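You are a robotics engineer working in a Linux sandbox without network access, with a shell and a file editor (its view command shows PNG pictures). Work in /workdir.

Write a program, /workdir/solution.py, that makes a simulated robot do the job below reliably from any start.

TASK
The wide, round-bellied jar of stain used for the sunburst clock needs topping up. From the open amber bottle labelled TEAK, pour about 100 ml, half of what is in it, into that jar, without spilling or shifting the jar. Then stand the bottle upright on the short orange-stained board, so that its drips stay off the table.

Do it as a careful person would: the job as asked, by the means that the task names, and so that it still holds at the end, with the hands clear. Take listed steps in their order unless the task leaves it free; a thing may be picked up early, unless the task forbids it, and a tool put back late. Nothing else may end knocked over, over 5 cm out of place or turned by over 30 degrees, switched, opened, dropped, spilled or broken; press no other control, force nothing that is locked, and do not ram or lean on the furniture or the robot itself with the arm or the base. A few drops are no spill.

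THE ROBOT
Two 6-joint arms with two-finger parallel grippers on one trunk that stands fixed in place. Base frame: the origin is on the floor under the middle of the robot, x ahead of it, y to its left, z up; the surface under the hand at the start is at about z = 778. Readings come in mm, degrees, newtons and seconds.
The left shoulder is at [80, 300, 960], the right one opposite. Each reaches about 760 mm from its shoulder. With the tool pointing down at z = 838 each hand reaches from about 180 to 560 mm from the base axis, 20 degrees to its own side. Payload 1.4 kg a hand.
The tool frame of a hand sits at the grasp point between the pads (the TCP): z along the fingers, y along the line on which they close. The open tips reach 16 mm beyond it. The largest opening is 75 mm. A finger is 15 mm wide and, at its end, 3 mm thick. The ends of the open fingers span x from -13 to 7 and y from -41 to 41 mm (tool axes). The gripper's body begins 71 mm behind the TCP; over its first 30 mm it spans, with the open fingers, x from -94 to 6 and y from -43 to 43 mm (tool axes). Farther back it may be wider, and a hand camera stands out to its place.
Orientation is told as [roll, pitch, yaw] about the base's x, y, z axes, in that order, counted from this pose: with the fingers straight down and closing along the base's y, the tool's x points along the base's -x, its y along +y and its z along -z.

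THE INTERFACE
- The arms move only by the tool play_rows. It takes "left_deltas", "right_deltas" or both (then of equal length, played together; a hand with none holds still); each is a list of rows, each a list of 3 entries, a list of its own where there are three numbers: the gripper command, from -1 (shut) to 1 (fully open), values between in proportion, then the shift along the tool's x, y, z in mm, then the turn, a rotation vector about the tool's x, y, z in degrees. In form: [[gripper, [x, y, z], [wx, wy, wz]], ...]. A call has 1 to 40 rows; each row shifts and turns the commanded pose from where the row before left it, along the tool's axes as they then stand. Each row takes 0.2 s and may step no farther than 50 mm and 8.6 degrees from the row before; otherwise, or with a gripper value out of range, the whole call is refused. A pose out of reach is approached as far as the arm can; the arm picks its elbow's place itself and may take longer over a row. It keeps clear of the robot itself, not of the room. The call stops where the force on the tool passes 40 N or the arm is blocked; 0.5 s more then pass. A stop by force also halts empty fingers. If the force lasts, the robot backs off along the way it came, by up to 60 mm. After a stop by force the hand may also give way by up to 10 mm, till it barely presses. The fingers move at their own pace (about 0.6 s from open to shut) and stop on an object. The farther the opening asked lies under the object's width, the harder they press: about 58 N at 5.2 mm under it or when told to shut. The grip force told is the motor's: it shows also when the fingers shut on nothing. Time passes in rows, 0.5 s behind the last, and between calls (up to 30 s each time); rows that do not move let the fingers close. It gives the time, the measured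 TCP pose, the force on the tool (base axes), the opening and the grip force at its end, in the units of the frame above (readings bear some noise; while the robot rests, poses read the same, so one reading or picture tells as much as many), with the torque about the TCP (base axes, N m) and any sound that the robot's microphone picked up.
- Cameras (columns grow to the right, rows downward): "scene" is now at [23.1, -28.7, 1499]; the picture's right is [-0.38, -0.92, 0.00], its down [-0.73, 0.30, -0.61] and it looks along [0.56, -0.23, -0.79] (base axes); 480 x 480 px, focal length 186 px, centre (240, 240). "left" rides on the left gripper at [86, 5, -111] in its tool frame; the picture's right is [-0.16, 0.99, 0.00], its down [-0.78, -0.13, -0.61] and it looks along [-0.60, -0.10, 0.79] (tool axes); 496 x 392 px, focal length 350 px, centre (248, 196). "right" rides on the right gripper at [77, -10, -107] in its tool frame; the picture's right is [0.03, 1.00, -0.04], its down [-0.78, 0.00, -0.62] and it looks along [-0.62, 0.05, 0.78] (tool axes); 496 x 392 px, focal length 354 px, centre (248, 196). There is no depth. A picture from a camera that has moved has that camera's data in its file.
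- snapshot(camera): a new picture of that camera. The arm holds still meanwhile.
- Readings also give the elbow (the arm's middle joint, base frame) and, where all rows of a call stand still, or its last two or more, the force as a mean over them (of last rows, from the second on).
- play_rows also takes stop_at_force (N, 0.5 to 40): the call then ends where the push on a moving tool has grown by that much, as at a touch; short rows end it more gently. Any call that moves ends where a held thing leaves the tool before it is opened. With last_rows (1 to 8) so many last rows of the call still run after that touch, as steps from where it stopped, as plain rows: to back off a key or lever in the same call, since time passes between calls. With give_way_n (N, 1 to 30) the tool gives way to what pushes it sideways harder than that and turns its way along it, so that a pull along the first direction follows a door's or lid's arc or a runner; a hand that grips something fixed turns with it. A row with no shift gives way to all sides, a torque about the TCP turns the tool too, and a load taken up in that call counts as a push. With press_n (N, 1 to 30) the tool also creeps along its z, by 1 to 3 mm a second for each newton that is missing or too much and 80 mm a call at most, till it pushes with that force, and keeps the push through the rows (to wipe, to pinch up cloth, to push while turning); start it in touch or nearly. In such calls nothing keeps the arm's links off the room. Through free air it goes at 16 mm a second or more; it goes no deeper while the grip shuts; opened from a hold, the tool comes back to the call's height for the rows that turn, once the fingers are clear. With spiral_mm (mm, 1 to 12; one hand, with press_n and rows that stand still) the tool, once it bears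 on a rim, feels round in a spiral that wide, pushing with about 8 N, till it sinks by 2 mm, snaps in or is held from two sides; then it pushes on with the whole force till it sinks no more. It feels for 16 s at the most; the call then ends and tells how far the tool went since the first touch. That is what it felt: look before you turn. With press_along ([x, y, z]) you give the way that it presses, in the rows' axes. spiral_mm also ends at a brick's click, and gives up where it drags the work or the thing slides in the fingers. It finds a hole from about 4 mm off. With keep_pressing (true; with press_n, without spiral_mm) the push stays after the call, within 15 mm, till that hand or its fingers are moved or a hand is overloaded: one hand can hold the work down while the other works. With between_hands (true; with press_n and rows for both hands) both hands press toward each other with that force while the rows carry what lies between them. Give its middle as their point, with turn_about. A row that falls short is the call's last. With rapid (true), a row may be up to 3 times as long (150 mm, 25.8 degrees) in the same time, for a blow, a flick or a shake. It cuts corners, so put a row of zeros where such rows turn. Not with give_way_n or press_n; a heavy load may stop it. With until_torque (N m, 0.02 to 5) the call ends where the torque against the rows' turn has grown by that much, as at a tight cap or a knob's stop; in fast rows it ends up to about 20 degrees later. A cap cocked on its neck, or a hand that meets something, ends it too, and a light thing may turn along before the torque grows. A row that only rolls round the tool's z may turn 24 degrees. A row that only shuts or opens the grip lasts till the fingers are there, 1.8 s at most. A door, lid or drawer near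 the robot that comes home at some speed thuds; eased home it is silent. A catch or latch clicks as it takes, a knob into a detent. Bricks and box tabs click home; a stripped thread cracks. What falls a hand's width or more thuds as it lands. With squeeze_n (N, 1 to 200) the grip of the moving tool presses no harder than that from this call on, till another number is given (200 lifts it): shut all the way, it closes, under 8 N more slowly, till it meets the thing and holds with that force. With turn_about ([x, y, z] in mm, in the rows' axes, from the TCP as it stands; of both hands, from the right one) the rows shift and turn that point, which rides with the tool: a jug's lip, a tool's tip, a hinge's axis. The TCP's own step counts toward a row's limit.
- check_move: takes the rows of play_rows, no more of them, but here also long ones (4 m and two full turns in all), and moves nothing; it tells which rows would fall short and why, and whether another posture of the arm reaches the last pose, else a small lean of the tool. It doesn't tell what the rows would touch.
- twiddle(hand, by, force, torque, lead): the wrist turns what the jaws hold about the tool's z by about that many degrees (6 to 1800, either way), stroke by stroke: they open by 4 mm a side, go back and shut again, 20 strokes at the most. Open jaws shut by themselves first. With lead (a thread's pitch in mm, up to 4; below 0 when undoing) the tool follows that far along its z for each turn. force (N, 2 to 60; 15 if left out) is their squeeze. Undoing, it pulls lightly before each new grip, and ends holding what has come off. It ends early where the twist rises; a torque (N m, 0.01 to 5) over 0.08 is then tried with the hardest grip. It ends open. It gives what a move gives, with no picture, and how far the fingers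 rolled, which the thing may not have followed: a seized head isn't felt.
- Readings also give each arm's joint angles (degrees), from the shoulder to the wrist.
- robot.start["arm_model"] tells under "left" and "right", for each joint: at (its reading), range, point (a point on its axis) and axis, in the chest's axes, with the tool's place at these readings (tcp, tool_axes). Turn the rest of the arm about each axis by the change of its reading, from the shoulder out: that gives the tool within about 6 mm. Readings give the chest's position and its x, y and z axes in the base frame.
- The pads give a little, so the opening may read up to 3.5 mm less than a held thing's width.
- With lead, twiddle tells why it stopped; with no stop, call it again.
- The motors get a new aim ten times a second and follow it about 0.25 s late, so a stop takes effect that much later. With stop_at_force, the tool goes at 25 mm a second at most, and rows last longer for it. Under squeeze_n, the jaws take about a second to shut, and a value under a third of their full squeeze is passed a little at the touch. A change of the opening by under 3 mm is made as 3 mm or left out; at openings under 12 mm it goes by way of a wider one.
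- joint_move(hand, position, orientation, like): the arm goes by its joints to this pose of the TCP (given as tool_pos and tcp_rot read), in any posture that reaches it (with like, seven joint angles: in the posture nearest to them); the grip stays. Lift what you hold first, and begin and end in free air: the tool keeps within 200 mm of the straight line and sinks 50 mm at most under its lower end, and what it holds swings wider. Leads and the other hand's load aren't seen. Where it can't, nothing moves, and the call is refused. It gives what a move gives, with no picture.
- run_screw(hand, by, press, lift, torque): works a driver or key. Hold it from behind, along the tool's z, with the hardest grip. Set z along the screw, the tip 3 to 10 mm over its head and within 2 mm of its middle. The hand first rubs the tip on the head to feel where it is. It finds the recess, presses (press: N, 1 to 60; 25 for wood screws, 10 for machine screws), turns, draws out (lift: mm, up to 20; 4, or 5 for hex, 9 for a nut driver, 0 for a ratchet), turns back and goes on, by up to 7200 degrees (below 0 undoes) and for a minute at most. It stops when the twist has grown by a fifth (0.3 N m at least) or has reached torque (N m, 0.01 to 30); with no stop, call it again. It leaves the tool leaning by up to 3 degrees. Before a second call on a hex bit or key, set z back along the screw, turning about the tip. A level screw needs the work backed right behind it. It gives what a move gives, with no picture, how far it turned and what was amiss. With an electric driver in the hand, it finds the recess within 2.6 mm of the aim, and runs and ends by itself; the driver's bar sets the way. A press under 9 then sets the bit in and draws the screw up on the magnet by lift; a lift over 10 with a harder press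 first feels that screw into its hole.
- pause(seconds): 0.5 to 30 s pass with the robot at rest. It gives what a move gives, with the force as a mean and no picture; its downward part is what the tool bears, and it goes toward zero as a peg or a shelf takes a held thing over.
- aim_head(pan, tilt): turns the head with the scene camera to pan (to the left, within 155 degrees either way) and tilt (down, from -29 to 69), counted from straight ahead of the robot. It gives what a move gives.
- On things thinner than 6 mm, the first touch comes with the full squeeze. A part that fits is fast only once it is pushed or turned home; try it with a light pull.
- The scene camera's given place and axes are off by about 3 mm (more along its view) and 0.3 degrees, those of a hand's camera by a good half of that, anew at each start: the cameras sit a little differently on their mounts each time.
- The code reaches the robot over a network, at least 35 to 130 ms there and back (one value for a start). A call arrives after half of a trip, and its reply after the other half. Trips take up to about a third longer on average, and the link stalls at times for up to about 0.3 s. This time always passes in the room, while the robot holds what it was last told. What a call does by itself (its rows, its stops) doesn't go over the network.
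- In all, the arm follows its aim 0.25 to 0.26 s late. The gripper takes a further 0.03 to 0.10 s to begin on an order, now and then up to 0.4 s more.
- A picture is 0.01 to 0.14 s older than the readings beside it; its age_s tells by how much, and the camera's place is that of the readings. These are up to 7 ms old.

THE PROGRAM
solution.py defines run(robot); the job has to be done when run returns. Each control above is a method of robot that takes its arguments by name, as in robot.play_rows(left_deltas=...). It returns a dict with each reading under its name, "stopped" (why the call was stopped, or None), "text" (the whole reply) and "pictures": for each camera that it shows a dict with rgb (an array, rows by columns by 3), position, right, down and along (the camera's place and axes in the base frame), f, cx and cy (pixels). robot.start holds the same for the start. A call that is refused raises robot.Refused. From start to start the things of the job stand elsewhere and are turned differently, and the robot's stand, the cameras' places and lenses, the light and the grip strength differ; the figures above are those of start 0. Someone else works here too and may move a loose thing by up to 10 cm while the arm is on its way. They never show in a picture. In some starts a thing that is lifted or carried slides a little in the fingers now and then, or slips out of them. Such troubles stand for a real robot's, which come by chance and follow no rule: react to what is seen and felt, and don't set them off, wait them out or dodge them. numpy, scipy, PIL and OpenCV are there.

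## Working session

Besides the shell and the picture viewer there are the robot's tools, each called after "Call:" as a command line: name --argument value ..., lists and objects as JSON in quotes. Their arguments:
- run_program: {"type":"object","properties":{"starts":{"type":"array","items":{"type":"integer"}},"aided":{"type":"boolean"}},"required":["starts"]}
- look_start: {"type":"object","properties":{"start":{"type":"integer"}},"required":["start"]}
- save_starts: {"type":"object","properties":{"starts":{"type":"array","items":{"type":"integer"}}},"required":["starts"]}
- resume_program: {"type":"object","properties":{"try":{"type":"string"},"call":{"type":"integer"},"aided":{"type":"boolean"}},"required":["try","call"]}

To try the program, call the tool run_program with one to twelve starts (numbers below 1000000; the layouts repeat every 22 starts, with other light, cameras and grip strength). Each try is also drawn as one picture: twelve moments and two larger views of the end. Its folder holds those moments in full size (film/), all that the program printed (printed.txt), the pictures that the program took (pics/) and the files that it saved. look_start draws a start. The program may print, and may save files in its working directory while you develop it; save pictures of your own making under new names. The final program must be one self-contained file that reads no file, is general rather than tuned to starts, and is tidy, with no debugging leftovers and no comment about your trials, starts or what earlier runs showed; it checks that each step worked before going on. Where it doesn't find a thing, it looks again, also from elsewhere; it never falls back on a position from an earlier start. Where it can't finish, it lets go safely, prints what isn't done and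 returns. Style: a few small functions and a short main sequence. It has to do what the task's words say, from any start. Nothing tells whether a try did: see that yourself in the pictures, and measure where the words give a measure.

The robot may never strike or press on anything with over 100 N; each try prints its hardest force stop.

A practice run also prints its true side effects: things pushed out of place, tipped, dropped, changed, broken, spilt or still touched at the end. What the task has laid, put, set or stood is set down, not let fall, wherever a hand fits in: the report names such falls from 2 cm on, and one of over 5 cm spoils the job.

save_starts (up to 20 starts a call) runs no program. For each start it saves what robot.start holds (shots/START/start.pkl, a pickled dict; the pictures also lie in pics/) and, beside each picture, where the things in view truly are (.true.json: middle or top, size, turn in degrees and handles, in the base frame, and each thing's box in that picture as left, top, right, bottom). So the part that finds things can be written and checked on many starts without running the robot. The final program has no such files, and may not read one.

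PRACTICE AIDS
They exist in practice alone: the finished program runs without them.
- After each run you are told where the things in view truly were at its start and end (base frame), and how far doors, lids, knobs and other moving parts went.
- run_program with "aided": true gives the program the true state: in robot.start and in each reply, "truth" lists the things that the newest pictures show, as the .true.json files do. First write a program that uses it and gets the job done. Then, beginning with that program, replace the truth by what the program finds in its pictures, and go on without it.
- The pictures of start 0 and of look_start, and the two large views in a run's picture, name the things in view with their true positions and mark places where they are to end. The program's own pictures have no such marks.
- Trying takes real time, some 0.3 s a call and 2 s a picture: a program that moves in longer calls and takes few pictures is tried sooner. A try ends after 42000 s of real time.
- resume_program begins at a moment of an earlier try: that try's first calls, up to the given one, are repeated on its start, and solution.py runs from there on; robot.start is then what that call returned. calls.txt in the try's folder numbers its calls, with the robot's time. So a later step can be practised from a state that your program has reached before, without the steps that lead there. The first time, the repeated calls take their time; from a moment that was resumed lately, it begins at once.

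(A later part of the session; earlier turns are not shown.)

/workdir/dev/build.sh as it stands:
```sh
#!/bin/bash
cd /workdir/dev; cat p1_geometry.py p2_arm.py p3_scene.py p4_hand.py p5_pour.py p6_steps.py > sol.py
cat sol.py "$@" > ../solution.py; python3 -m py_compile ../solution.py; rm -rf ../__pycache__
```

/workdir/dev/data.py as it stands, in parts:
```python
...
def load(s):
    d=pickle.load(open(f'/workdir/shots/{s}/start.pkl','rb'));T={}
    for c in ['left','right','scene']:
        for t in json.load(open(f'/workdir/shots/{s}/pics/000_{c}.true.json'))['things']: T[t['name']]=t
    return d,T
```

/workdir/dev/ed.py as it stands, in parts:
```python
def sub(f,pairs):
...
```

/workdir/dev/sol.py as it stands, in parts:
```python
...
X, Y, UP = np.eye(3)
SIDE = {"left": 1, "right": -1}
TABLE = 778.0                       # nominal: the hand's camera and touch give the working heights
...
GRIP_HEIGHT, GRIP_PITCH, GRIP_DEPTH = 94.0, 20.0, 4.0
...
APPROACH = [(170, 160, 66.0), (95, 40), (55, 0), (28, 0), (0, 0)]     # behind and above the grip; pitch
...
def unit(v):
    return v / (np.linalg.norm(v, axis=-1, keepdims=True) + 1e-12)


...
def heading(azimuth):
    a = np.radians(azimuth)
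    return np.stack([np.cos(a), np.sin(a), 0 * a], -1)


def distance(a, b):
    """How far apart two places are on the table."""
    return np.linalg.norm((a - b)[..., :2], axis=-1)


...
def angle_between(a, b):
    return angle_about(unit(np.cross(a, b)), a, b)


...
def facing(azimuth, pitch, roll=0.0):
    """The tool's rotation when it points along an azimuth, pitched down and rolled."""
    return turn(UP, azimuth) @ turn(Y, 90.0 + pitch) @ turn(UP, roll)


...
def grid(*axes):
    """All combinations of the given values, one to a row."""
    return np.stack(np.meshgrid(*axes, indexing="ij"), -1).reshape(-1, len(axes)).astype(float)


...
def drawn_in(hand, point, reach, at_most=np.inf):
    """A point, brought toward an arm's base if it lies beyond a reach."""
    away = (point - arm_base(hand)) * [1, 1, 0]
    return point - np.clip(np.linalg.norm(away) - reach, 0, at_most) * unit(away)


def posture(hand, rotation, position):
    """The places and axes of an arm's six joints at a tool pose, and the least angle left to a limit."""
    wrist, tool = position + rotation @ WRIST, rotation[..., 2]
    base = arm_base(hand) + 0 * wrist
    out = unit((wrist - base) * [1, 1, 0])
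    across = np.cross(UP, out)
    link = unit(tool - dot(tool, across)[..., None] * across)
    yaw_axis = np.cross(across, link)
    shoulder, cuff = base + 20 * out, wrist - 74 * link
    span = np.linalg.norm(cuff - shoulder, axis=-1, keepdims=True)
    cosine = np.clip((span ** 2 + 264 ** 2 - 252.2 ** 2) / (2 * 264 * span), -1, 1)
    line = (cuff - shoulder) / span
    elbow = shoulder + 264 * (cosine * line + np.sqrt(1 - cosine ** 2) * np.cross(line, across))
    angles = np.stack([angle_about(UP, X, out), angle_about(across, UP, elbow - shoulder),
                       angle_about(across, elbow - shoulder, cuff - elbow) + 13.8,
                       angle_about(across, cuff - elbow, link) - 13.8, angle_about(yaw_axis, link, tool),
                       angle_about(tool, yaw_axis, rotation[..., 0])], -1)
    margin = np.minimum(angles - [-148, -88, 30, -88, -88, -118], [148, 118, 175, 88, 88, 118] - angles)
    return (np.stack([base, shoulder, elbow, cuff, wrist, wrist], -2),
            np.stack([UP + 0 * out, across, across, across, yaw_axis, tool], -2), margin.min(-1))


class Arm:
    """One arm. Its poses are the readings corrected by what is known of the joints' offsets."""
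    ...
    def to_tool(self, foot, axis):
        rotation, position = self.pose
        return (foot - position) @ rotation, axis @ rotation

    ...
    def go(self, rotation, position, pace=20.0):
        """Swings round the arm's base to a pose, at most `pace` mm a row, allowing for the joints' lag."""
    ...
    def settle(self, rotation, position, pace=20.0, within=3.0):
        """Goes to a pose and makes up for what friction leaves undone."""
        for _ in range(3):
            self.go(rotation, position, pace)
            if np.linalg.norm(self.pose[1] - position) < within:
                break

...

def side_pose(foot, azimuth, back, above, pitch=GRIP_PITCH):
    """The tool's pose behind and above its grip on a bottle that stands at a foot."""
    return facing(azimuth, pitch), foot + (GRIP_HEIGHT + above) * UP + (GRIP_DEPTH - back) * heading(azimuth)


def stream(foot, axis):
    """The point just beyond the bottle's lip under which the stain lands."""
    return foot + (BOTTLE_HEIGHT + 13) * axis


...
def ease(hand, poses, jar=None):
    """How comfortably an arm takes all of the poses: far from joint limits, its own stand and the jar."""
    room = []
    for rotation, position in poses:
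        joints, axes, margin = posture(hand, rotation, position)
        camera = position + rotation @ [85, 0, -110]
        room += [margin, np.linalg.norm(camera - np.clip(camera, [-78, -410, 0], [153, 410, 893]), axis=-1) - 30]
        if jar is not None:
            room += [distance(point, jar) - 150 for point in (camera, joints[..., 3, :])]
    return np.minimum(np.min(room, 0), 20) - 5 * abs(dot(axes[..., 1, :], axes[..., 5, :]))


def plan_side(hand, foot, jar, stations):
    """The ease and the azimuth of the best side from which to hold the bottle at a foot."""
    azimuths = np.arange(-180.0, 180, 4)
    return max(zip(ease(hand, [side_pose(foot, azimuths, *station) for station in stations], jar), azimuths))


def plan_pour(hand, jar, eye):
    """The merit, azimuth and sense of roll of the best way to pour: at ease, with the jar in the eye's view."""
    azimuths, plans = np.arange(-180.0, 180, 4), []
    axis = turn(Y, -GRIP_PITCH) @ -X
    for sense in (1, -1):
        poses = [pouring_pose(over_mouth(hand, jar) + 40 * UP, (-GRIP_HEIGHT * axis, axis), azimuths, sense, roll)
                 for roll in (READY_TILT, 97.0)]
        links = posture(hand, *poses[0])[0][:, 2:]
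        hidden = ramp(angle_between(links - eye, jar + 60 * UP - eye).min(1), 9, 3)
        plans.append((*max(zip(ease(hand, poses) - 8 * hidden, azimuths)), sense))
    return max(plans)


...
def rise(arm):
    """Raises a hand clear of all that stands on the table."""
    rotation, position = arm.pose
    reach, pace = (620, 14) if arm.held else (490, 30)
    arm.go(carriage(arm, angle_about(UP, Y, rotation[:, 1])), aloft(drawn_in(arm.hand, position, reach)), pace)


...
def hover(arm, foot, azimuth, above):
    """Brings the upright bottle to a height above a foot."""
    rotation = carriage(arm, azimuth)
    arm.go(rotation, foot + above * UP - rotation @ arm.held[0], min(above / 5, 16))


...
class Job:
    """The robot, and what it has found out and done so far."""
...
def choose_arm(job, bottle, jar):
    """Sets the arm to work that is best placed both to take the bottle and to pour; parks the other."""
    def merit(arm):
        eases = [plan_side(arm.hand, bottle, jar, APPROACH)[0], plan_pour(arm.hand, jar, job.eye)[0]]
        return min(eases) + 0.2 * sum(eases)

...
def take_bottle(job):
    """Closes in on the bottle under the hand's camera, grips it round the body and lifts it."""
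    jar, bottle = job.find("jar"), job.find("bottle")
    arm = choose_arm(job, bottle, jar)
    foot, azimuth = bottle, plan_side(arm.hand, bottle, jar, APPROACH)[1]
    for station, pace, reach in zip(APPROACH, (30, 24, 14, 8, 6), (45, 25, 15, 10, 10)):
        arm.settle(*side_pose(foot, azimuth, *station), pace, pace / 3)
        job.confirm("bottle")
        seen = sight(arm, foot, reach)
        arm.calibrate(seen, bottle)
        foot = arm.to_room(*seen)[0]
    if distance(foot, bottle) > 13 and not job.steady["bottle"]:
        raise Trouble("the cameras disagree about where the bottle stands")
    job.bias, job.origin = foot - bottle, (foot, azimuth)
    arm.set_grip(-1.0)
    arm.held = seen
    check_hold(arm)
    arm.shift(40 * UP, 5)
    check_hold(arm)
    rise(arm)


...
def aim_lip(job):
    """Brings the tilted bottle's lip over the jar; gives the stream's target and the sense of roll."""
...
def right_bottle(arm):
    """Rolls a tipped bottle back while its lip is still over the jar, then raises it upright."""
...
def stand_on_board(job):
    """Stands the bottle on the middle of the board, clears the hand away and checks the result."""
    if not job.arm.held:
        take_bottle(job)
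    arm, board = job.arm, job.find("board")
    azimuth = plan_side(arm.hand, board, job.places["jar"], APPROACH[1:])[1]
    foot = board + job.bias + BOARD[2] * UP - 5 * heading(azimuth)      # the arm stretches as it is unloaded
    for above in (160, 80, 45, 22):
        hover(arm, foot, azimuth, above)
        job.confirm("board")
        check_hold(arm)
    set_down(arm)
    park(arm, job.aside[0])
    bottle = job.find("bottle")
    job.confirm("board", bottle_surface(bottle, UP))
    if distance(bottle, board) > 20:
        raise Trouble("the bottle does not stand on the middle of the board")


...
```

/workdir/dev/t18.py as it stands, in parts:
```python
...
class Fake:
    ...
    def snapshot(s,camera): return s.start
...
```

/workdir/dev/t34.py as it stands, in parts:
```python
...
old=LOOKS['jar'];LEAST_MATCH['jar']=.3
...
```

Call:
run_program --starts '[4411,4412,4413,4414,4415,4416,4417,4418,4419,4420,4421]'

```text
start 4411: the program ran to its end; ended at 126 s after 109 calls; force stops 0; side effects: none; picture: runs/021_start4411/film.png
truly, at the start (base frame, mm): teak stain bottle middle [339.0, -126.0, 882.0], turned 130.0 degrees; round stain jar middle [701.0, -31.0, 849.0], turned -95.0 degrees; stained sample board middle [417.0, 3.0, 796.0], turned 164.0 degrees; lid middle [374.0, -255.0, 796.0], turned -142.0 degrees; pencilled offcut middle [572.0, -382.0, 797.0], turned 27.0 degrees; red jar lid middle [630.0, -230.0, 795.0], turned -111.0 degrees; wide wax brush middle [615.0, -488.0, 793.0], turned -7.0 degrees; blue stain brush middle [610.0, -548.0, 793.0], turned -3.0 degrees; pine trial board middle [772.0, -272.0, 796.0], turned -84.0 degrees; red stain brush middle [781.0, 202.0, 816.0], turned -6.0 degrees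; sanding block middle [812.0, -419.0, 803.0], turned -80.0 degrees
truly, at the end (base frame, mm): teak stain bottle middle [417.0, 4.0, 898.0], turned 166.0 degrees; round stain jar middle [701.0, -31.0, 849.0], turned -95.0 degrees; stained sample board middle [417.0, 3.0, 796.0], turned 164.0 degrees
Poured about 100 ml; the bottle stands on the board.

start 4412: the program ran to its end; ended at 124 s after 108 calls; force stops 0; side effects: none; picture: runs/021_start4412/film.png
truly, at the start (base frame, mm): teak stain bottle middle [503.0, -156.0, 867.0], turned 91.0 degrees; round stain jar middle [699.0, -32.0, 835.0], turned 83.0 degrees; stained sample board middle [411.0, 80.0, 781.0], turned 58.0 degrees; lid middle [423.0, -178.0, 781.0], turned -138.0 degrees; pencilled offcut middle [622.0, -305.0, 782.0], turned -8.0 degrees; wide wax brush middle [626.0, -397.0, 778.0], turned -8.0 degrees; red jar lid middle [617.0, -170.0, 780.0], turned -126.0 degrees; blue stain brush middle [619.0, -481.0, 778.0], turned -9.0 degrees; stirring stick middle [657.0, -540.0, 775.0], turned -3.0 degrees; red stain brush middle [775.0, 270.0, 801.0], turned -4.0 degrees; sanding block middle [772.0, -413.0, 788.0], turned -95.0 degrees; pine trial board middle [791.0, -211.0, 781.0], turned -79.0 degrees
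truly, at the end (base frame, mm): teak stain bottle middle [409.0, 77.0, 883.0], turned 124.0 degrees; round stain jar middle [699.0, -32.0, 834.0], turned 83.0 degrees; stained sample board middle [411.0, 80.0, 781.0], turned 58.0 degrees
Poured about 105 ml; the bottle stands on the board.

start 4413: the program ran to its end; ended at 129 s after 112 calls; force stops 0; side effects: none; picture: runs/021_start4413/film.png
truly, at the start (base frame, mm): teak stain bottle middle [522.0, -182.0, 865.0], turned 71.0 degrees; round stain jar middle [712.0, 42.0, 832.0], turned -92.0 degrees; stained sample board middle [355.0, 90.0, 779.0], turned -139.0 degrees; lid middle [397.0, -199.0, 779.0], turned -102.0 degrees; pencilled offcut middle [596.0, -305.0, 780.0], turned 6.0 degrees; wide wax brush middle [631.0, -407.0, 776.0], turned 19.0 degrees; red jar lid middle [635.0, -155.0, 778.0], turned -118.0 degrees; blue stain brush middle [647.0, -479.0, 776.0], turned 0.0 degrees; stirring stick middle [669.0, -533.0, 773.0], turned -2.0 degrees; red stain brush middle [780.0, 279.0, 799.0], turned -3.0 degrees; sanding block middle [796.0, -365.0, 786.0], turned -84.0 degrees; pine trial board middle [799.0, -167.0, 779.0], turned -85.0 degrees
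truly, at the end (base frame, mm): teak stain bottle middle [357.0, 89.0, 881.0], turned 107.0 degrees; round stain jar middle [712.0, 42.0, 832.0], turned -92.0 degrees; stained sample board middle [355.0, 90.0, 779.0], turned -139.0 degrees
truly, parts that move: red setting wheel turns from 0 (shut) to 360 (open) degrees: -0 at the start, -0 to -0 on the way, -0 at the end
Poured about 102 ml; the bottle stands on the board.

start 4414: the program ran to its end; ended at 139 s after 114 calls; force stops 0; side effects: none; picture: runs/021_start4414/film.png
truly, at the start (base frame, mm): teak stain bottle middle [344.0, -222.0, 867.0], turned -178.0 degrees; round stain jar middle [678.0, -19.0, 835.0], turned -93.0 degrees; stained sample board middle [314.0, 79.0, 781.0], turned -12.0 degrees; lid middle [329.0, -306.0, 781.0], turned -92.0 degrees; red jar lid middle [577.0, -246.0, 780.0], turned -53.0 degrees; pencilled offcut middle [636.0, -376.0, 782.0], turned -10.0 degrees; wide wax brush middle [612.0, -480.0, 778.0], turned -5.0 degrees; blue stain brush middle [609.0, -540.0, 778.0], turned -1.0 degrees; pine trial board middle [748.0, -263.0, 781.0], turned -97.0 degrees; red stain brush middle [748.0, 217.0, 801.0], turned -4.0 degrees; stirring stick middle [631.0, -594.0, 775.0], turned -3.0 degrees; sanding block middle [781.0, -425.0, 788.0], turned -82.0 degrees; stained batten middle [830.0, 338.0, 778.0], turned -93.0 degrees
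truly, at the end (base frame, mm): teak stain bottle middle [324.0, 79.0, 883.0], turned 162.0 degrees; round stain jar middle [678.0, -19.0, 835.0], turned -93.0 degrees; stained sample board middle [314.0, 79.0, 781.0], turned -12.0 degrees
Poured about 100 ml; the bottle stands on the board.

start 4415: the program ran to its end; ended at 135 s after 111 calls; force stops 0; side effects: none; picture: runs/021_start4415/film.png
truly, at the start (base frame, mm): teak stain bottle middle [385.0, -61.0, 872.0], turned -107.0 degrees; round stain jar middle [723.0, -57.0, 840.0], turned -7.0 degrees; stained sample board middle [382.0, 72.0, 786.0], turned -9.0 degrees; lid middle [416.0, -206.0, 786.0], turned -65.0 degrees; pencilled offcut middle [625.0, -361.0, 787.0], turned -1.0 degrees; red jar lid middle [674.0, -221.0, 785.0], turned -102.0 degrees; blue stain brush middle [654.0, -512.0, 783.0], turned -5.0 degrees; stirring stick middle [672.0, -567.0, 780.0], turned -7.0 degrees; pine trial board middle [805.0, -219.0, 786.0], turned -113.0 degrees; sanding block middle [817.0, -416.0, 793.0], turned -92.0 degrees
truly, at the end (base frame, mm): teak stain bottle middle [383.0, 74.0, 888.0], turned -126.0 degrees; round stain jar middle [723.0, -57.0, 840.0], turned -7.0 degrees; stained sample board middle [382.0, 72.0, 786.0], turned -9.0 degrees
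Poured about 102 ml; the bottle stands on the board.

start 4416: the program ran to its end; ended at 134 s after 112 calls; force stops 0; side effects: none; picture: runs/021_start4416/film.png
truly, at the start (base frame, mm): teak stain bottle middle [426.0, -132.0, 868.0], turned 104.0 degrees; round stain jar middle [705.0, 35.0, 836.0], turned -88.0 degrees; stained sample board middle [376.0, 142.0, 782.0], turned -177.0 degrees; lid middle [487.0, -275.0, 782.0], turned -109.0 degrees; pencilled offcut middle [637.0, -327.0, 783.0], turned -2.0 degrees; red jar lid middle [638.0, -198.0, 781.0], turned -105.0 degrees; wide wax brush middle [672.0, -423.0, 779.0], turned 8.0 degrees; red stain brush middle [754.0, 276.0, 802.0], turned 2.0 degrees; pine trial board middle [753.0, -195.0, 782.0], turned -90.0 degrees; stirring stick middle [709.0, -542.0, 776.0], turned 2.0 degrees; sanding block middle [819.0, -340.0, 789.0], turned -51.0 degrees
truly, at the end (base frame, mm): teak stain bottle middle [380.0, 139.0, 884.0], turned 93.0 degrees; round stain jar middle [705.0, 35.0, 836.0], turned -88.0 degrees; stained sample board middle [376.0, 142.0, 782.0], turned -177.0 degrees
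Poured about 107 ml; the bottle stands on the board.

start 4417: the program ran to its end; ended at 128 s after 107 calls; force stops 0; side effects: none; picture: runs/021_start4417/film.png
truly, at the start (base frame, mm): teak stain bottle middle [511.0, -180.0, 866.0], turned 67.0 degrees; round stain jar middle [695.0, 82.0, 833.0], turned -87.0 degrees; stained sample board middle [351.0, 109.0, 780.0], turned 116.0 degrees; lid middle [415.0, -163.0, 780.0], turned -30.0 degrees; pencilled offcut middle [634.0, -285.0, 781.0], turned 30.0 degrees; red jar lid middle [631.0, -119.0, 779.0], turned -97.0 degrees; wide wax brush middle [679.0, -383.0, 777.0], turned 1.0 degrees; red stain brush middle [740.0, 324.0, 800.0], turned 3.0 degrees; stirring stick middle [710.0, -495.0, 774.0], turned 3.0 degrees; pine trial board middle [796.0, -138.0, 780.0], turned -109.0 degrees
truly, at the end (base frame, mm): teak stain bottle middle [351.0, 105.0, 882.0], turned 99.0 degrees; round stain jar middle [695.0, 82.0, 833.0], turned -87.0 degrees; stained sample board middle [351.0, 109.0, 780.0], turned 116.0 degrees
truly, parts that move: red setting wheel turns from 0 (shut) to 360 (open) degrees: -0 at the start, -0 to -0 on the way, -0 at the end
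Poured about 102 ml; the bottle stands on the board.

start 4418: the program ran to its end; ended at 148 s after 131 calls; force stops 0; side effects: none; picture: runs/021_start4418/film.png
truly, at the start (base frame, mm): teak stain bottle middle [460.0, -181.0, 880.0], turned 62.0 degrees; round stain jar middle [595.0, 5.0, 847.0], turned -90.0 degrees; stained sample board middle [385.0, -65.0, 794.0], turned -65.0 degrees; lid middle [318.0, -189.0, 794.0], turned -39.0 degrees; pencilled offcut middle [566.0, -269.0, 795.0], turned -33.0 degrees; wide wax brush middle [575.0, -393.0, 791.0], turned 10.0 degrees; blue stain brush middle [603.0, -451.0, 791.0], turned 1.0 degrees; red jar lid middle [646.0, -137.0, 793.0], turned -135.0 degrees; stirring stick middle [627.0, -505.0, 788.0], turned -1.0 degrees; red stain brush middle [718.0, 309.0, 813.0], turned -2.0 degrees; sanding block middle [728.0, -353.0, 801.0], turned -76.0 degrees; pine trial board middle [773.0, -152.0, 794.0], turned -92.0 degrees; stained batten middle [796.0, 433.0, 791.0], turned -91.0 degrees; sunburst wall clock middle [832.0, 470.0, 803.0], turned -91.0 degrees
truly, at the end (base frame, mm): teak stain bottle middle [385.0, -68.0, 896.0], turned 86.0 degrees; round stain jar middle [595.0, 5.0, 847.0], turned -90.0 degrees; stained sample board middle [385.0, -65.0, 794.0], turned -65.0 degrees
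Trying again: the cameras disagree about where the bottle stands.
Poured about 106 ml; the bottle stands on the board.

start 4419: the program ran to its end; ended at 95 s after 56 calls; force stops 0; side effects: teak bottle was dropped, not set down; picture: runs/021_start4419/film.png
truly, at the start (base frame, mm): teak stain bottle middle [424.0, -189.0, 871.0], turned -99.0 degrees; round stain jar middle [697.0, -43.0, 839.0], turned -94.0 degrees; stained sample board middle [454.0, -84.0, 785.0], turned 9.0 degrees; lid middle [408.0, -308.0, 785.0], turned -78.0 degrees; pencilled offcut middle [613.0, -380.0, 786.0], turned -5.0 degrees; red jar lid middle [638.0, -231.0, 784.0], turned -107.0 degrees; wide wax brush middle [600.0, -480.0, 782.0], turned -4.0 degrees; blue stain brush middle [612.0, -562.0, 782.0], turned -2.0 degrees; pine trial board middle [776.0, -300.0, 785.0], turned -120.0 degrees; red stain brush middle [775.0, 190.0, 805.0], turned -5.0 degrees
truly, at the end (base frame, mm): teak stain bottle middle [688.0, 88.0, 872.0], turned -85.0 degrees; round stain jar middle [697.0, -43.0, 839.0], turned -94.0 degrees; stained sample board middle [454.0, -84.0, 785.0], turned 9.0 degrees; red jar lid middle [638.0, -231.0, 784.0], turned -107.0 degrees; pencilled offcut middle [613.0, -380.0, 786.0], turned -5.0 degrees; lid middle [408.0, -308.0, 785.0], turned -78.0 degrees; pine trial board middle [776.0, -300.0, 785.0], turned -120.0 degrees; wide wax brush middle [600.0, -480.0, 782.0], turned -4.0 degrees; sanding block middle [778.0, -474.0, 792.0], turned -49.0 degrees; blue stain brush middle [612.0, -562.0, 782.0], turned -2.0 degrees; mixing cup middle [914.0, -319.0, 813.0], turned -130.0 degrees
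Trying again: the left arm stopped: stopped in row 37 (left hand): the held thing left the tool; the commanded pose is now the measured one.
Trying again: the right arm stopped: out of reach.
Trying again: the right arm stopped: out of reach.
Trying again: the right arm stopped: out of reach.
Not done: pouring the stain into the jar and standing the bottle on the board, as the right arm stopped: out of reach.

start 4420: the program ran to its end; ended at 229 s after 162 calls; force stops 0; side effects: none; picture: runs/021_start4420/film.png
truly, at the start (base frame, mm): teak stain bottle middle [408.0, -103.0, 874.0], turned 155.0 degrees; round stain jar middle [645.0, 49.0, 841.0], turned -93.0 degrees; stained sample board middle [374.0, 99.0, 788.0], turned -69.0 degrees; lid middle [367.0, -246.0, 788.0], turned -97.0 degrees; pencilled offcut middle [556.0, -288.0, 789.0], turned -15.0 degrees; red jar lid middle [541.0, -155.0, 787.0], turned -46.0 degrees; wide wax brush middle [580.0, -412.0, 785.0], turned -5.0 degrees; blue stain brush middle [577.0, -472.0, 785.0], turned -1.0 degrees; stirring stick middle [536.0, -520.0, 782.0], turned -1.0 degrees; red stain brush middle [715.0, 285.0, 807.0], turned -3.0 degrees; pine trial board middle [734.0, -180.0, 788.0], turned -74.0 degrees; sanding block middle [764.0, -354.0, 795.0], turned -65.0 degrees; stained batten middle [797.0, 407.0, 785.0], turned -93.0 degrees; sunburst wall clock middle [833.0, 442.0, 797.0], turned -93.0 degrees
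truly, at the end (base frame, mm): teak stain bottle middle [378.0, 102.0, 890.0], turned 129.0 degrees; round stain jar middle [645.0, 49.0, 841.0], turned -93.0 degrees; stained sample board middle [374.0, 99.0, 788.0], turned -69.0 degrees
Trying again: the bottle has slid in the fingers.
Poured about 100 ml; the bottle stands on the board.

start 4421: the program ran to its end; ended at 134 s after 114 calls; force stops 0; side effects: none; picture: runs/021_start4421/film.png
truly, at the start (base frame, mm): teak stain bottle middle [462.0, -163.0, 868.0], turned -157.0 degrees; round stain jar middle [729.0, 9.0, 835.0], turned -89.0 degrees; stained sample board middle [408.0, 39.0, 782.0], turned 49.0 degrees; lid middle [431.0, -348.0, 782.0], turned -48.0 degrees; red jar lid middle [646.0, -214.0, 781.0], turned -108.0 degrees; pencilled offcut middle [694.0, -355.0, 783.0], turned 11.0 degrees; wide wax brush middle [666.0, -441.0, 779.0], turned 8.0 degrees; blue stain brush middle [694.0, -515.0, 779.0], turned 3.0 degrees; red stain brush middle [783.0, 249.0, 801.0], turned 0.0 degrees; stirring stick middle [700.0, -568.0, 776.0], turned 1.0 degrees
truly, at the end (base frame, mm): teak stain bottle middle [409.0, 41.0, 884.0], turned -169.0 degrees; round stain jar middle [729.0, 9.0, 835.0], turned -89.0 degrees; stained sample board middle [408.0, 39.0, 782.0], turned 49.0 degrees
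Poured about 108 ml; the bottle stands on the board.
```

View /workdir/runs/021_start4419/film.png

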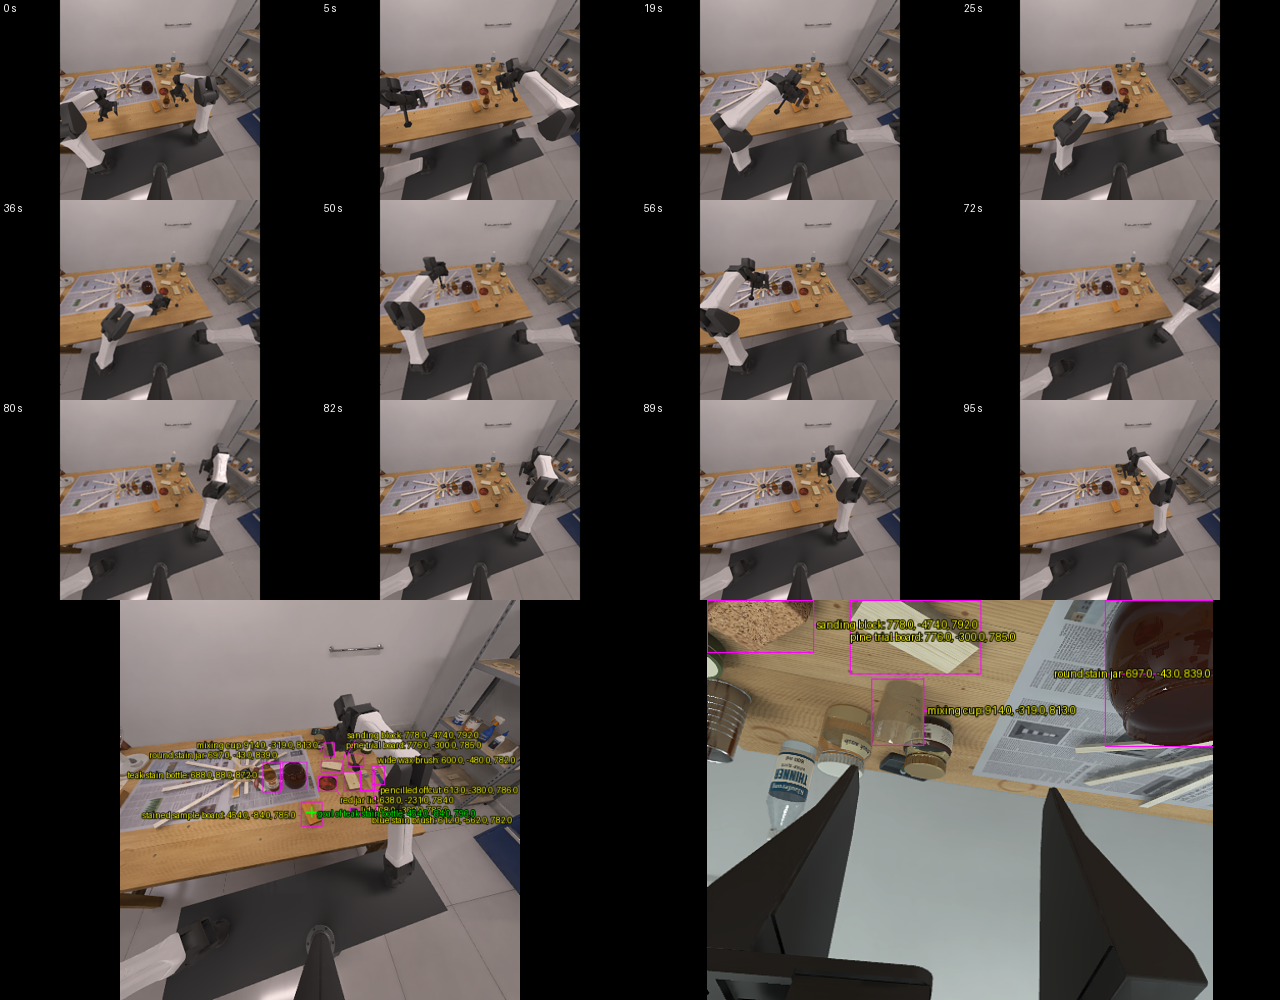

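```bash
cd /workdir/runs; cut -c1-160 021_start4419/calls.txt | sed -n 18,45p; ls 021_start4419/pics | grep png | tr '\n' ' '
```

```text
18 28.1 s snapshot
19 28.2 s snapshot
20 30.4 s play_rows
21 30.5 s snapshot
22 30.6 s snapshot
23 32.0 s play_rows
24 32.1 s snapshot
25 35.8 s play_rows
26 35.9 s snapshot
27 41.1 s play_rows
28 49.7 s play_rows
29 51.2 s pause
30 52.8 s play_rows
31 55.2 s play_rows
32 55.3 s snapshot
33 55.5 s snapshot
34 64.2 s play_rows
35 66.8 s play_rows
36 72.1 s play_rows
37 73.3 s play_rows
38 74.3 s play_rows
39 74.3 s snapshot
40 74.6 s snapshot
41 75.5 s play_rows
42 79.7 s play_rows
43 80.9 s play_rows
44 82.1 s play_rows
45 82.2 s snapshot
000_left.png 000_right.png 000_scene.png 004_scene.png 005_scene.png 009_scene.png 010_left.png 012_scene.png 013_left.png 016_scene.png 017_left.png 020_scene.png 021_left.png 023_scene.png 024_left.png 026_left.png 029_left.png 038_scene.png 039_scene.png 047_scene.png 048_scene.png 054_scene.png 055_scene.png 061_scene.png 062_scene.png 
```

```bash
cd /workdir/dev; mkdir -p old21; cp p?_*.py sol.py old21/; ./build.sh wrap.py; cat t18.py
```

```text
"""dry run of the motion sequence on an ideal robot: joint margins and visibility"""
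from sol import *
import sol,sys
from data import *
np.set_printoptions(precision=0,suppress=True,linewidth=200)
NAMES={'jar':'round stain jar','bottle':'teak stain bottle','board':'stained sample board'}
class Fake:
    def __init__(s,d): s.start=d
    def snapshot(s,camera): return s.start
def play(self,aims):
    for a in aims:
        step=np.linalg.norm(a[1]-self.aim[1]),np.linalg.norm(turn_vector(a[0]@self.aim[0].T));assert step[0]<50 and step[1]<8.6,step
        self.aim=a
    self.reading=self.aim;M.append(min(posture(self.hand,a[0],a[1]+(22*UP if self.held else 0))[2] for a in aims))
Arm.play=play
def vis(job,n,f):
    p=job.robot.start['pictures']['scene'];p=job.masked(p);one=np.ones((480,480),np.float32);p['maps']={1:one}
    return 100*match(p,[[(1,1,pts) for _,_,pts in LOOKS[n][0]]],f[None],1.)[0]
def m():
    r=min(M);M.clear();return r
rng=np.random.default_rng(int(sys.argv[1]));J=float(sys.argv[2])
for s in range(22):
    d,T=load(s);job=Job(Fake(d));M=[];o=[];v=[]
    tr={n:np.r_[T[k]['centre'][:2],TABLE]+(n!='jar')*J*heading(rng.uniform(0,360)) for n,k in NAMES.items()};job.confirm=lambda n:(v.append(vis(job,n,tr[n])),o.append(m()))
    for a in job.arms: rise(a)
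    o.append(m());v0=np.array([vis(job,n,tr[n]) for n in tr]);keep=[a.aim for a in job.arms];vs=[]
    for k in (0,1):
        for a in job.arms: park(a,job.aside[k])
        vs.append(np.array([vis(job,n,tr[n]) for n in tr]))
    o.append(m())
    for a,k in zip(job.arms,keep): a.aim=a.reading=k
    arm=choose_arm(job,tr['bottle'],tr['jar']);az=plan_side(arm.hand,tr['bottle'],tr['jar'],APPROACH)[1]
    for st in APPROACH: arm.go(*side_pose(tr['bottle'],az,*st),30)
    o.append(m());arm.held=arm.to_tool(tr['bottle'],UP);arm.width=60;rise(arm);o.append(m())
    job.find=lambda n:tr[n];sol.check_hold=lambda a:0
    t,sense=aim_lip(job);arm.roll(sense*16.);v.append(vis(job,'jar',tr['jar']));arm.roll(sense*12.);miss=distance(stream(*arm.to_room(*arm.held)),t);o.append(m());right_bottle(arm);o.append(m());v.append(vis(job,'board',tr['board']))
    e,az=plan_side(arm.hand,tr['board'],tr['jar'],APPROACH[1:])
    for h in (160,80,22): hover(arm,tr['board']+16*UP,az,h);v.append(vis(job,'board',tr['board']))
    o.append(m());withdraw(arm);o.append(m());park(arm,job.aside[0]);o.append(m())
    print(s,arm.hand[0],sense,'margins',np.array(o),'vis',v0,*vs,np.array(v),'miss %.0f'%miss,'board ease %.0f'%e,np.array([plan_pour(h,tr['jar'],job.eye) for h in SIDE]).ravel())
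```

Call:
run_program --starts '[4419]' --aided true

```text
start 4419: the program ran to its end; ended at 133 s after 109 calls; force stops 0; side effects: none; picture: runs/022_start4419/film.png
truly, at the start (base frame, mm): teak stain bottle middle [424.0, -189.0, 871.0], turned -99.0 degrees; round stain jar middle [697.0, -43.0, 839.0], turned -94.0 degrees; stained sample board middle [454.0, -84.0, 785.0], turned 9.0 degrees; lid middle [408.0, -308.0, 785.0], turned -78.0 degrees; pencilled offcut middle [613.0, -380.0, 786.0], turned -5.0 degrees; red jar lid middle [638.0, -231.0, 784.0], turned -107.0 degrees; wide wax brush middle [600.0, -480.0, 782.0], turned -4.0 degrees; blue stain brush middle [612.0, -562.0, 782.0], turned -2.0 degrees; pine trial board middle [776.0, -300.0, 785.0], turned -120.0 degrees; red stain brush middle [775.0, 190.0, 805.0], turned -5.0 degrees
truly, at the end (base frame, mm): teak stain bottle middle [451.0, -82.0, 887.0], turned -90.0 degrees; round stain jar middle [697.0, -43.0, 839.0], turned -94.0 degrees; stained sample board middle [454.0, -84.0, 785.0], turned 9.0 degrees
Poured about 106 ml; the bottle stands on the board.
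```

```bash
cd /workdir/runs; sed -n '24,75p' 022_start4419/notes.txt | cut -c1-170
```

```text
#16 t27 l 6 at [ 404.8 -170.   873.5] lag [-0.6  1.2  4.7] w 74.9 m45 
#17 t28 l 2 at [ 404.6 -169.1  869.8] lag [-0.9  0.1  5.6] w 74.9 m49 
#18  confirm bottle - 0.00 0.00
  fit mid [-6.5  2.  22.1] axis [  0.2 -19.7] share 0.77
  offsets [ 0.5  0.8 -0.3  2.  -0.2 -1.5] foot [ 420.1 -186.9  775.4] true [424.0, -189.0, 871.0] 0
#20 t30 l 8 at [ 422.9 -189.2  868.8] lag [-0.5  0.9  5. ] w 74.9 m50 
#21  confirm bottle - 0.00 0.00
  fit mid [ 0.7 -1.3 -3.7] axis [ -0.3 -20.6] share 0.74
  offsets [ 0.5  0.8 -0.3  2.4 -0.2 -1.8] foot [ 419.5 -186.4  773.9] true [424.0, -189.0, 871.0] 0
#23 t33 l 3 at [ 422.3 -188.5  867.1] lag [-0.6  0.8  4.8] w 59.8 m54 
  fit mid [ 0.4 -0.2 -3.9] axis [ -0.3 -20.7] share 0.83
#25 t36 l 13 at [ 416.3 -180.5  870.7] lag [ -6.    8.  -32.1] w 59.8 m54 true [418.0, -180.0, 873.0] 5
  fit mid [ 0.4 -0.3 -3.8] axis [ -0.3 -20.7] share 0.82
#27 t41 l 21 at [ 420.9 -184.7 1043.1] lag [ -1.3   3.6 -37. ] w 59.8 m49 true [422.0, -184.0, 1045.0] 1
  pour left [ 19.4 -20.    1. ]
#28 t49 l 40 at [ 670.4  119.9 1065.9] lag [ -5.1   1.5 -19.1] w 59.8 m34 true [672.0, 115.0, 1064.0] 4
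#29  confirm jar - 0.90 0.90
  fit mid [-0.7 -0.4 -3.6] axis [ -0.1 -20.7] share 0.38
  fit mid [ 8.  -0.4 -0.8] axis [ -0.2 -21.9] share 0.80
#32 t60 l 45 at [758.6  32.7 975.5] lag [ -0.9   4.2 -28.6] w 59.8 m15 true [767.0, 37.0, 974.0] 66
  fit mid [10.5 -0.4 -0.1] axis [  0.1 -21.8] share 0.86
#34 t62 l 3 at [759.6  31.4 968.2] lag [  0.    3.  -20.4] w 59.8 m15 true [768.0, 35.0, 967.0] 66
#35 t63 l 3 at [759.8  31.3 960.8] lag [  0.3   2.8 -19.6] w 59.8 m16 true [769.0, 35.0, 959.0] 66
#36 t65 l 6 at [760.7  33.5 963.3] lag [  0.3   2.6 -25.8] w 59.8 m17 true [770.0, 38.0, 963.0] 77
  fit mid [10.6 -0.4 -0.1] axis [  0.1 -21.6] share 0.78
  gauge 197.0 tilt 77.4 poured 0 full 197 lean 0.0 rate 0.19 merit 0.03 dt 0.02
#38 t66 l 2 at [761.2  34.2 965.7] lag [  0.6   3.  -26. ] w 59.8 m17 true [771.0, 38.0, 966.0] 80
  fit mid [10.5 -0.3 -0. ] axis [  0.  -21.7] share 0.85
  gauge 199.0 tilt 80.8 poured 0 full 199 lean 0.0 rate 0.19 merit 0.09 dt 0.03
#40 t67 l 1 at [761.4  34.4 967.1] lag [  0.7   3.  -25.6] w 59.8 m17 true [771.0, 38.0, 967.0] 82
  fit mid [10.4 -0.3  0. ] axis [  0.  -21.7] share 0.78
  gauge 200.0 tilt 82.4 poured 0 full 200 lean 0.0 rate 0.19 merit 0.13 dt 0.03
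#42 t68 l 1 at [761.3  34.  967.6] lag [  0.7   2.6 -25.8] w 59.8 m17 true [771.0, 38.0, 968.0] 83
  fit mid [10.5 -0.3  0. ] axis [  0.  -21.7] share 0.76
  gauge 201.0 tilt 83.0 poured 0 full 201 lean 0.0 rate 0.19 merit 0.17 dt 0.02
#44 t68 l 1 at [761.6  34.3 968.5] lag [  0.9   2.8 -25.8] w 59.8 m17 true [771.0, 38.0, 969.0] 84
  fit mid [10.5 -0.3  0.1] axis [ -0.  -21.6] share 0.80
  gauge 202.0 tilt 84.0 poured 0 full 202 lean 0.0 rate 0.19 merit 0.23 dt 0.02
#46  confirm jar - 0.92 0.92
#47 t69 l 1 at [761.5  34.  969.1] lag [  0.8   2.5 -25.8] w 59.8 m17 true [771.0, 38.0, 970.0] 85
  fit mid [10.5 -0.3  0. ] axis [  0.  -21.5] share 0.78
  gauge 201.0 tilt 84.8 poured 0 full 201 lean 0.0 rate 0.19 merit 0.28 dt 0.03
#49 t70 l 1 at [761.7  34.1 969.4] lag [  0.9   2.6 -26. ] w 59.8 m17 true [771.0, 38.0, 970.0] 85
  fit mid [10.5 -0.4  0. ] axis [ -0.1 -21.6] share 0.82
  gauge 201.0 tilt 85.6 poured 0 full 201 lean 0.0 rate 0.19 merit 0.35 dt 0.03
#51 t71 l 1 at [761.7  34.4 970. ] lag [  0.9   2.9 -25.9] w 59.8 m17 true [771.0, 38.0, 971.0] 86
  fit mid [10.8 -0.4 -0.1] axis [  0.1 -21.2] share 0.75
  gauge 201.0 tilt 86.0 poured 0 full 201 lean 0.0 rate 0.19 merit 0.42 dt 0.03
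#53 t72 l 1 at [761.8  34.4 970.5] lag [  1.    2.9 -26. ] w 59.8 m17 true [771.0, 38.0, 971.0] 86
  fit mid [10.5 -0.4  0. ] axis [ -0.  -21.6] share 0.78
  gauge 199.5 tilt 86.8 poured 2 full 201 lean 0.1 rate 0.19 merit 0.50 dt 0.03
#55 t73 l 1 at [761.7  34.1 971.4] lag [  1.    2.6 -25.6] w 59.8 m17 true [771.0, 38.0, 972.0] 87
```

```bash
cd /workdir/dev; python3 - <<'E'
from ed import sub
sub('p2_arm.py',[("""    return point - np.clip(np.linalg.norm(away) - reach, 0, at_most) * unit(away)""","""    return point - np.clip(np.linalg.norm(away, axis=-1, keepdims=True) - reach, 0, at_most) * unit(away)"""),
("""    return (np.stack([base, shoulder""","""    margin -= np.maximum(span - 264 - 252.2, 0)     # the farther out of reach, the worse
    return (np.stack([base, shoulder""")])
sub('p6_steps.py',[(("def side_pose","def stream"),'''def approach(hand, foot, azimuth):
    """The poses by which a hand closes in on its grip on a bottle at a foot, beginning with a look from above."""
    grip = foot + GRIP_HEIGHT * UP + GRIP_DEPTH * heading(azimuth)
    look, *stations = (grip - back * heading(azimuth) + above * UP for back, above in APPROACH)
    return [(facing(azimuth, 66.0), drawn_in(hand, look, 445))] + [(facing(azimuth, GRIP_PITCH), p) for p in stations]


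'''),
("""            room += [distance(point, jar) - 150 for point in (camera, joints[..., 3, :])]
""","""            room += [distance(point, jar) - 150 for point in (camera, joints[..., 3, :])]
            room += [distance(position + rotation @ corner, jar) - 70 for corner in grid([0], [-48, 48], [-50, 5])]
"""),
(("def plan_side","def plan_pour"),'''def plan_side(hand, foot, jar, first=0):
    """The ease and the azimuth of the best approach, from its given pose on, to a bottle at a foot."""
    azimuths = np.arange(-180.0, 180, 4)
    return max(zip(ease(hand, approach(hand, foot, azimuths)[first:], jar), azimuths))


'''),
("plan_side(arm.hand, bottle, jar, APPROACH)","plan_side(arm.hand, bottle, jar)"),
("""    for station, pace, reach in zip(APPROACH, (30, 24, 14, 8, 6), (45, 25, 15, 10, 10)):
        arm.settle(*side_pose(foot, azimuth, *station), pace, pace / 3)""","""    for station, (pace, reach) in enumerate([(30, 45), (24, 25), (14, 15), (8, 10), (6, 10)]):
        arm.settle(*approach(arm.hand, foot, azimuth)[station], pace, pace / 3)"""),
("""job.places["jar"], APPROACH[1:])""","""job.places["jar"], first=1)""")])
sub('t18.py',[(",tr['jar'],APPROACH)",",tr['jar'])"),("for st in APPROACH: arm.go(*side_pose(tr['bottle'],az,*st),30)","for st in approach(arm.hand,tr['bottle'],az): arm.go(*st,30)"),("APPROACH[1:]","1")])
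E
./build.sh wrap.py; cat > t39.py <<'E'
"""plans for bottles landed under the carry path, and for moved things"""
import sys,importlib.util
from sol import *
import sol
from data import *
sp=importlib.util.spec_from_file_location('old','old21/sol.py');old=importlib.util.module_from_spec(sp);sp.loader.exec_module(old)
np.set_printoptions(precision=0,suppress=True,linewidth=200)
NAMES={'jar':'round stain jar','bottle':'teak stain bottle','board':'stained sample board'}
class Fake:
    def __init__(s,d): s.start=d
def play(self,aims):
    self.reading=self.aim=aims[-1];M.append(min(posture(self.hand,a[0],a[1]+(22*UP if self.held else 0))[2] for a in aims))
    if self.held: PATH.extend(a[1] for a in aims if angle_between(a[0]@self.held[1],UP)<15)
Arm.play=play;sol.check_hold=lambda a:0
def take(job,b,j):
    for a in job.arms: a.held=None;rise(a)
    M.clear();arm=choose_arm(job,b,j);e,az=plan_side(arm.hand,b,j)
    for st in approach(arm.hand,b,az): arm.go(*st,30)
    arm.held=arm.to_tool(b,UP);arm.width=60;rise(arm);return arm,e,az,min(M)
for s in range(22):
    d,T=load(s);job=Job(Fake(d));M=[];PATH=[]
    tr={n:np.r_[T[k]['centre'][:2],TABLE] for n,k in NAMES.items()};job.confirm=lambda n:0;job.find=lambda n:tr[n]
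    arm,e,az,m=take(job,tr['bottle'],tr['jar']);h=arm.hand
    def om(h): E=[old.plan_side(h,tr['bottle'],tr['jar'],old.APPROACH)[0],old.plan_pour(h,tr['jar'],job.eye)[0]];return min(E)+.2*sum(E)
    oh=max(SIDE,key=om);oaz=old.plan_side(oh,tr['bottle'],tr['jar'],old.APPROACH)[1]
    aim_lip(job);right_bottle(arm);hover(arm,tr['board'],plan_side(h,tr['board'],tr['jar'],1)[1],160)
    P=[PATH[0]]
    for p in list(PATH):
        if distance(p,P[-1])>45: P.append(p)
    o=[]
    for p in P:
        b=np.r_[p[:2],TABLE]
        if distance(b,tr['jar'])<104: o.append('J');continue
        a,e2,_,m2=take(job,b,tr['jar']);o.append('%s%d/%d'%(a.hand[0],e2,m2) if min(e2,m2)<8 else '.')
    q=[]
    for a in range(0,360,45):
        b=tr['bottle']+100*heading(a)
        if distance(b,tr['jar'])<104: continue
        a,e2,_,m2=take(job,b,tr['jar']);q.append('%s%d/%d'%(a.hand[0],e2,m2) if min(e2,m2)<8 else '.')
    print(s,'old',oh[0],oaz,'new',h[0],az,'%d/%d'%(e,m),'|',*o,'| moved',*q)
E
sed -i 's/^APPROACH = .*/APPROACH = [(170, 160), (95, 40), (55, 0), (28, 0), (0, 0)]     # stations behind and above the grip/' p1_geometry.py; ./build.sh wrap.py; python3 t39.py
```

```text
0 old l -76.0 new l -76.0 18/20 | . . . . . . . J . . . . . . . | moved . . . . . . . .
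1 old l -76.0 new l -76.0 18/26 | . . . . . . . J J . . . . . . | moved . . . . . . . .
2 old l -48.0 new l -48.0 19/25 | . . . J J J . . . . . . . . | moved . . . . . . . .
3 old l 32.0 new l 32.0 10/15 | . . . . . . . . . . l7/10 | moved . . . . l5/10 l-2/1 l-1/4 .
4 old l -80.0 new l -80.0 18/20 | . . . . . . . J J . . . . . . . . | moved . . . . . . . .
5 old l 24.0 new l 24.0 19/7 | . . . J J J l4/11 . . . . . | moved . . . . . . . .
6 old r -68.0 new r -68.0 14/19 | . . . J J . . . . | moved . r7/10 r1/7 . . . . .
7 old l -48.0 new l -48.0 19/23 | . . . . . J J . . . . . . . | moved . . . . . . . .
8 old l -44.0 new l -44.0 19/25 | . . . J J J . . . . . . . | moved . . . . . . . .
9 old r -12.0 new l -52.0 17/19 | . . . . . . J J J . . . . . . . . . | moved . . . . . . . .
10 old l -64.0 new l -64.0 17/19 | . . . . . . . . . . . . . . | moved . . . . . . . .
11 old l -56.0 new l -56.0 19/26 | . . . . . . . . . . . . . . | moved . . . . . . . .
12 old r 32.0 new r 32.0 18/21 | . . . . . J . . . . . | moved . . . . . . . .
13 old r 16.0 new l -48.0 17/19 | . . . . . . J J . . . . . . . . . | moved . . . . . . . .
14 old l -60.0 new l -60.0 19/21 | . . . . . . J J J . . . . . . . . | moved . . . . . . . .
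15 old r 64.0 new r 64.0 13/18 | . . . . . . . . . J . . . . . . | moved . . . . r4/7 . r7/11 .
16 old l -48.0 new l -48.0 19/24 | . . . . . J J . . . . . . . . | moved . . . . . . . .
17 old r 4.0 new l -48.0 17/19 | . . . . . . J J J . . . . . . . | moved . . . . . . . .
18 old r -8.0 new l -52.0 17/19 | . . . J J J J . J J J . . | moved . . . . . . . .
19 old l -52.0 new l -52.0 17/19 | . . . . . J . . . . . . . . . | moved . . . . . . . .
20 old l -48.0 new l -48.0 19/26 | . . . . J J J . . . . . . | moved . . . . . . . .
21 old l -48.0 new l -48.0 17/19 | . . . . . . . . . . . . . . . | moved . . . . . . . .
```

```bash
cd /workdir/dev; cat > x_resume.py <<'E'

_run2=run
def run(robot):
    if not all(c in robot.start.get('pictures',{}) for c in ('scene','left','right')):
        class R:
            def __getattr__(s,n): return getattr(robot,n)
        r=R();st=dict(robot.start);P={}
        for c in ('scene','left','right'):
            x=robot.snapshot(camera=c);P.update(x['pictures']);st={**x,**st}
        st['pictures']=P;a=P['scene']['along'];st.setdefault('head pan, tilt',[float(np.degrees(np.arctan2(a[1],a[0]))),float(np.degrees(-np.arcsin(a[2])))]);r.start=st
        return _run2(r)
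    _run2(robot)
E
sed -i 's/patch(None,.plan_side.,lambda r,dt,h,\*a:/patch(None,"plan_side",lambda r,dt,h,*a,**k:/' wrap.py; ./build.sh wrap.py x_resume.py; grep -c 'h,\*a,\*\*k' wrap.py
```

```text
1
```

Call:
resume_program --try "021_start4419" --call 31 --aided true

```text
start 4419: the program ran to its end; ended at 166 s after 113 calls; force stops 0; side effects: none; picture: runs/023_start4419/film.png
truly, at the start (base frame, mm): teak stain bottle middle [424.0, -189.0, 871.0], turned -99.0 degrees; round stain jar middle [697.0, -43.0, 839.0], turned -94.0 degrees; stained sample board middle [454.0, -84.0, 785.0], turned 9.0 degrees; lid middle [408.0, -308.0, 785.0], turned -78.0 degrees; pencilled offcut middle [613.0, -380.0, 786.0], turned -5.0 degrees; red jar lid middle [638.0, -231.0, 784.0], turned -107.0 degrees; wide wax brush middle [600.0, -480.0, 782.0], turned -4.0 degrees; blue stain brush middle [612.0, -562.0, 782.0], turned -2.0 degrees; pine trial board middle [776.0, -300.0, 785.0], turned -120.0 degrees; red stain brush middle [775.0, 190.0, 805.0], turned -5.0 degrees
truly, at the end (base frame, mm): teak stain bottle middle [447.0, -85.0, 887.0], turned -111.0 degrees; round stain jar middle [697.0, -43.0, 838.0], turned -94.0 degrees; stained sample board middle [454.0, -84.0, 785.0], turned 9.0 degrees
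truly, parts that move: red setting wheel turns from 0 (shut) to 360 (open) degrees: -0 at the start, -0 to -0 on the way, -0 at the end; battery spring slides from 0 (shut) to 2 (open) mm: -0 at the start, -0 to -0 on the way, -0 at the end
Poured about 109 ml; the bottle stands on the board.
```

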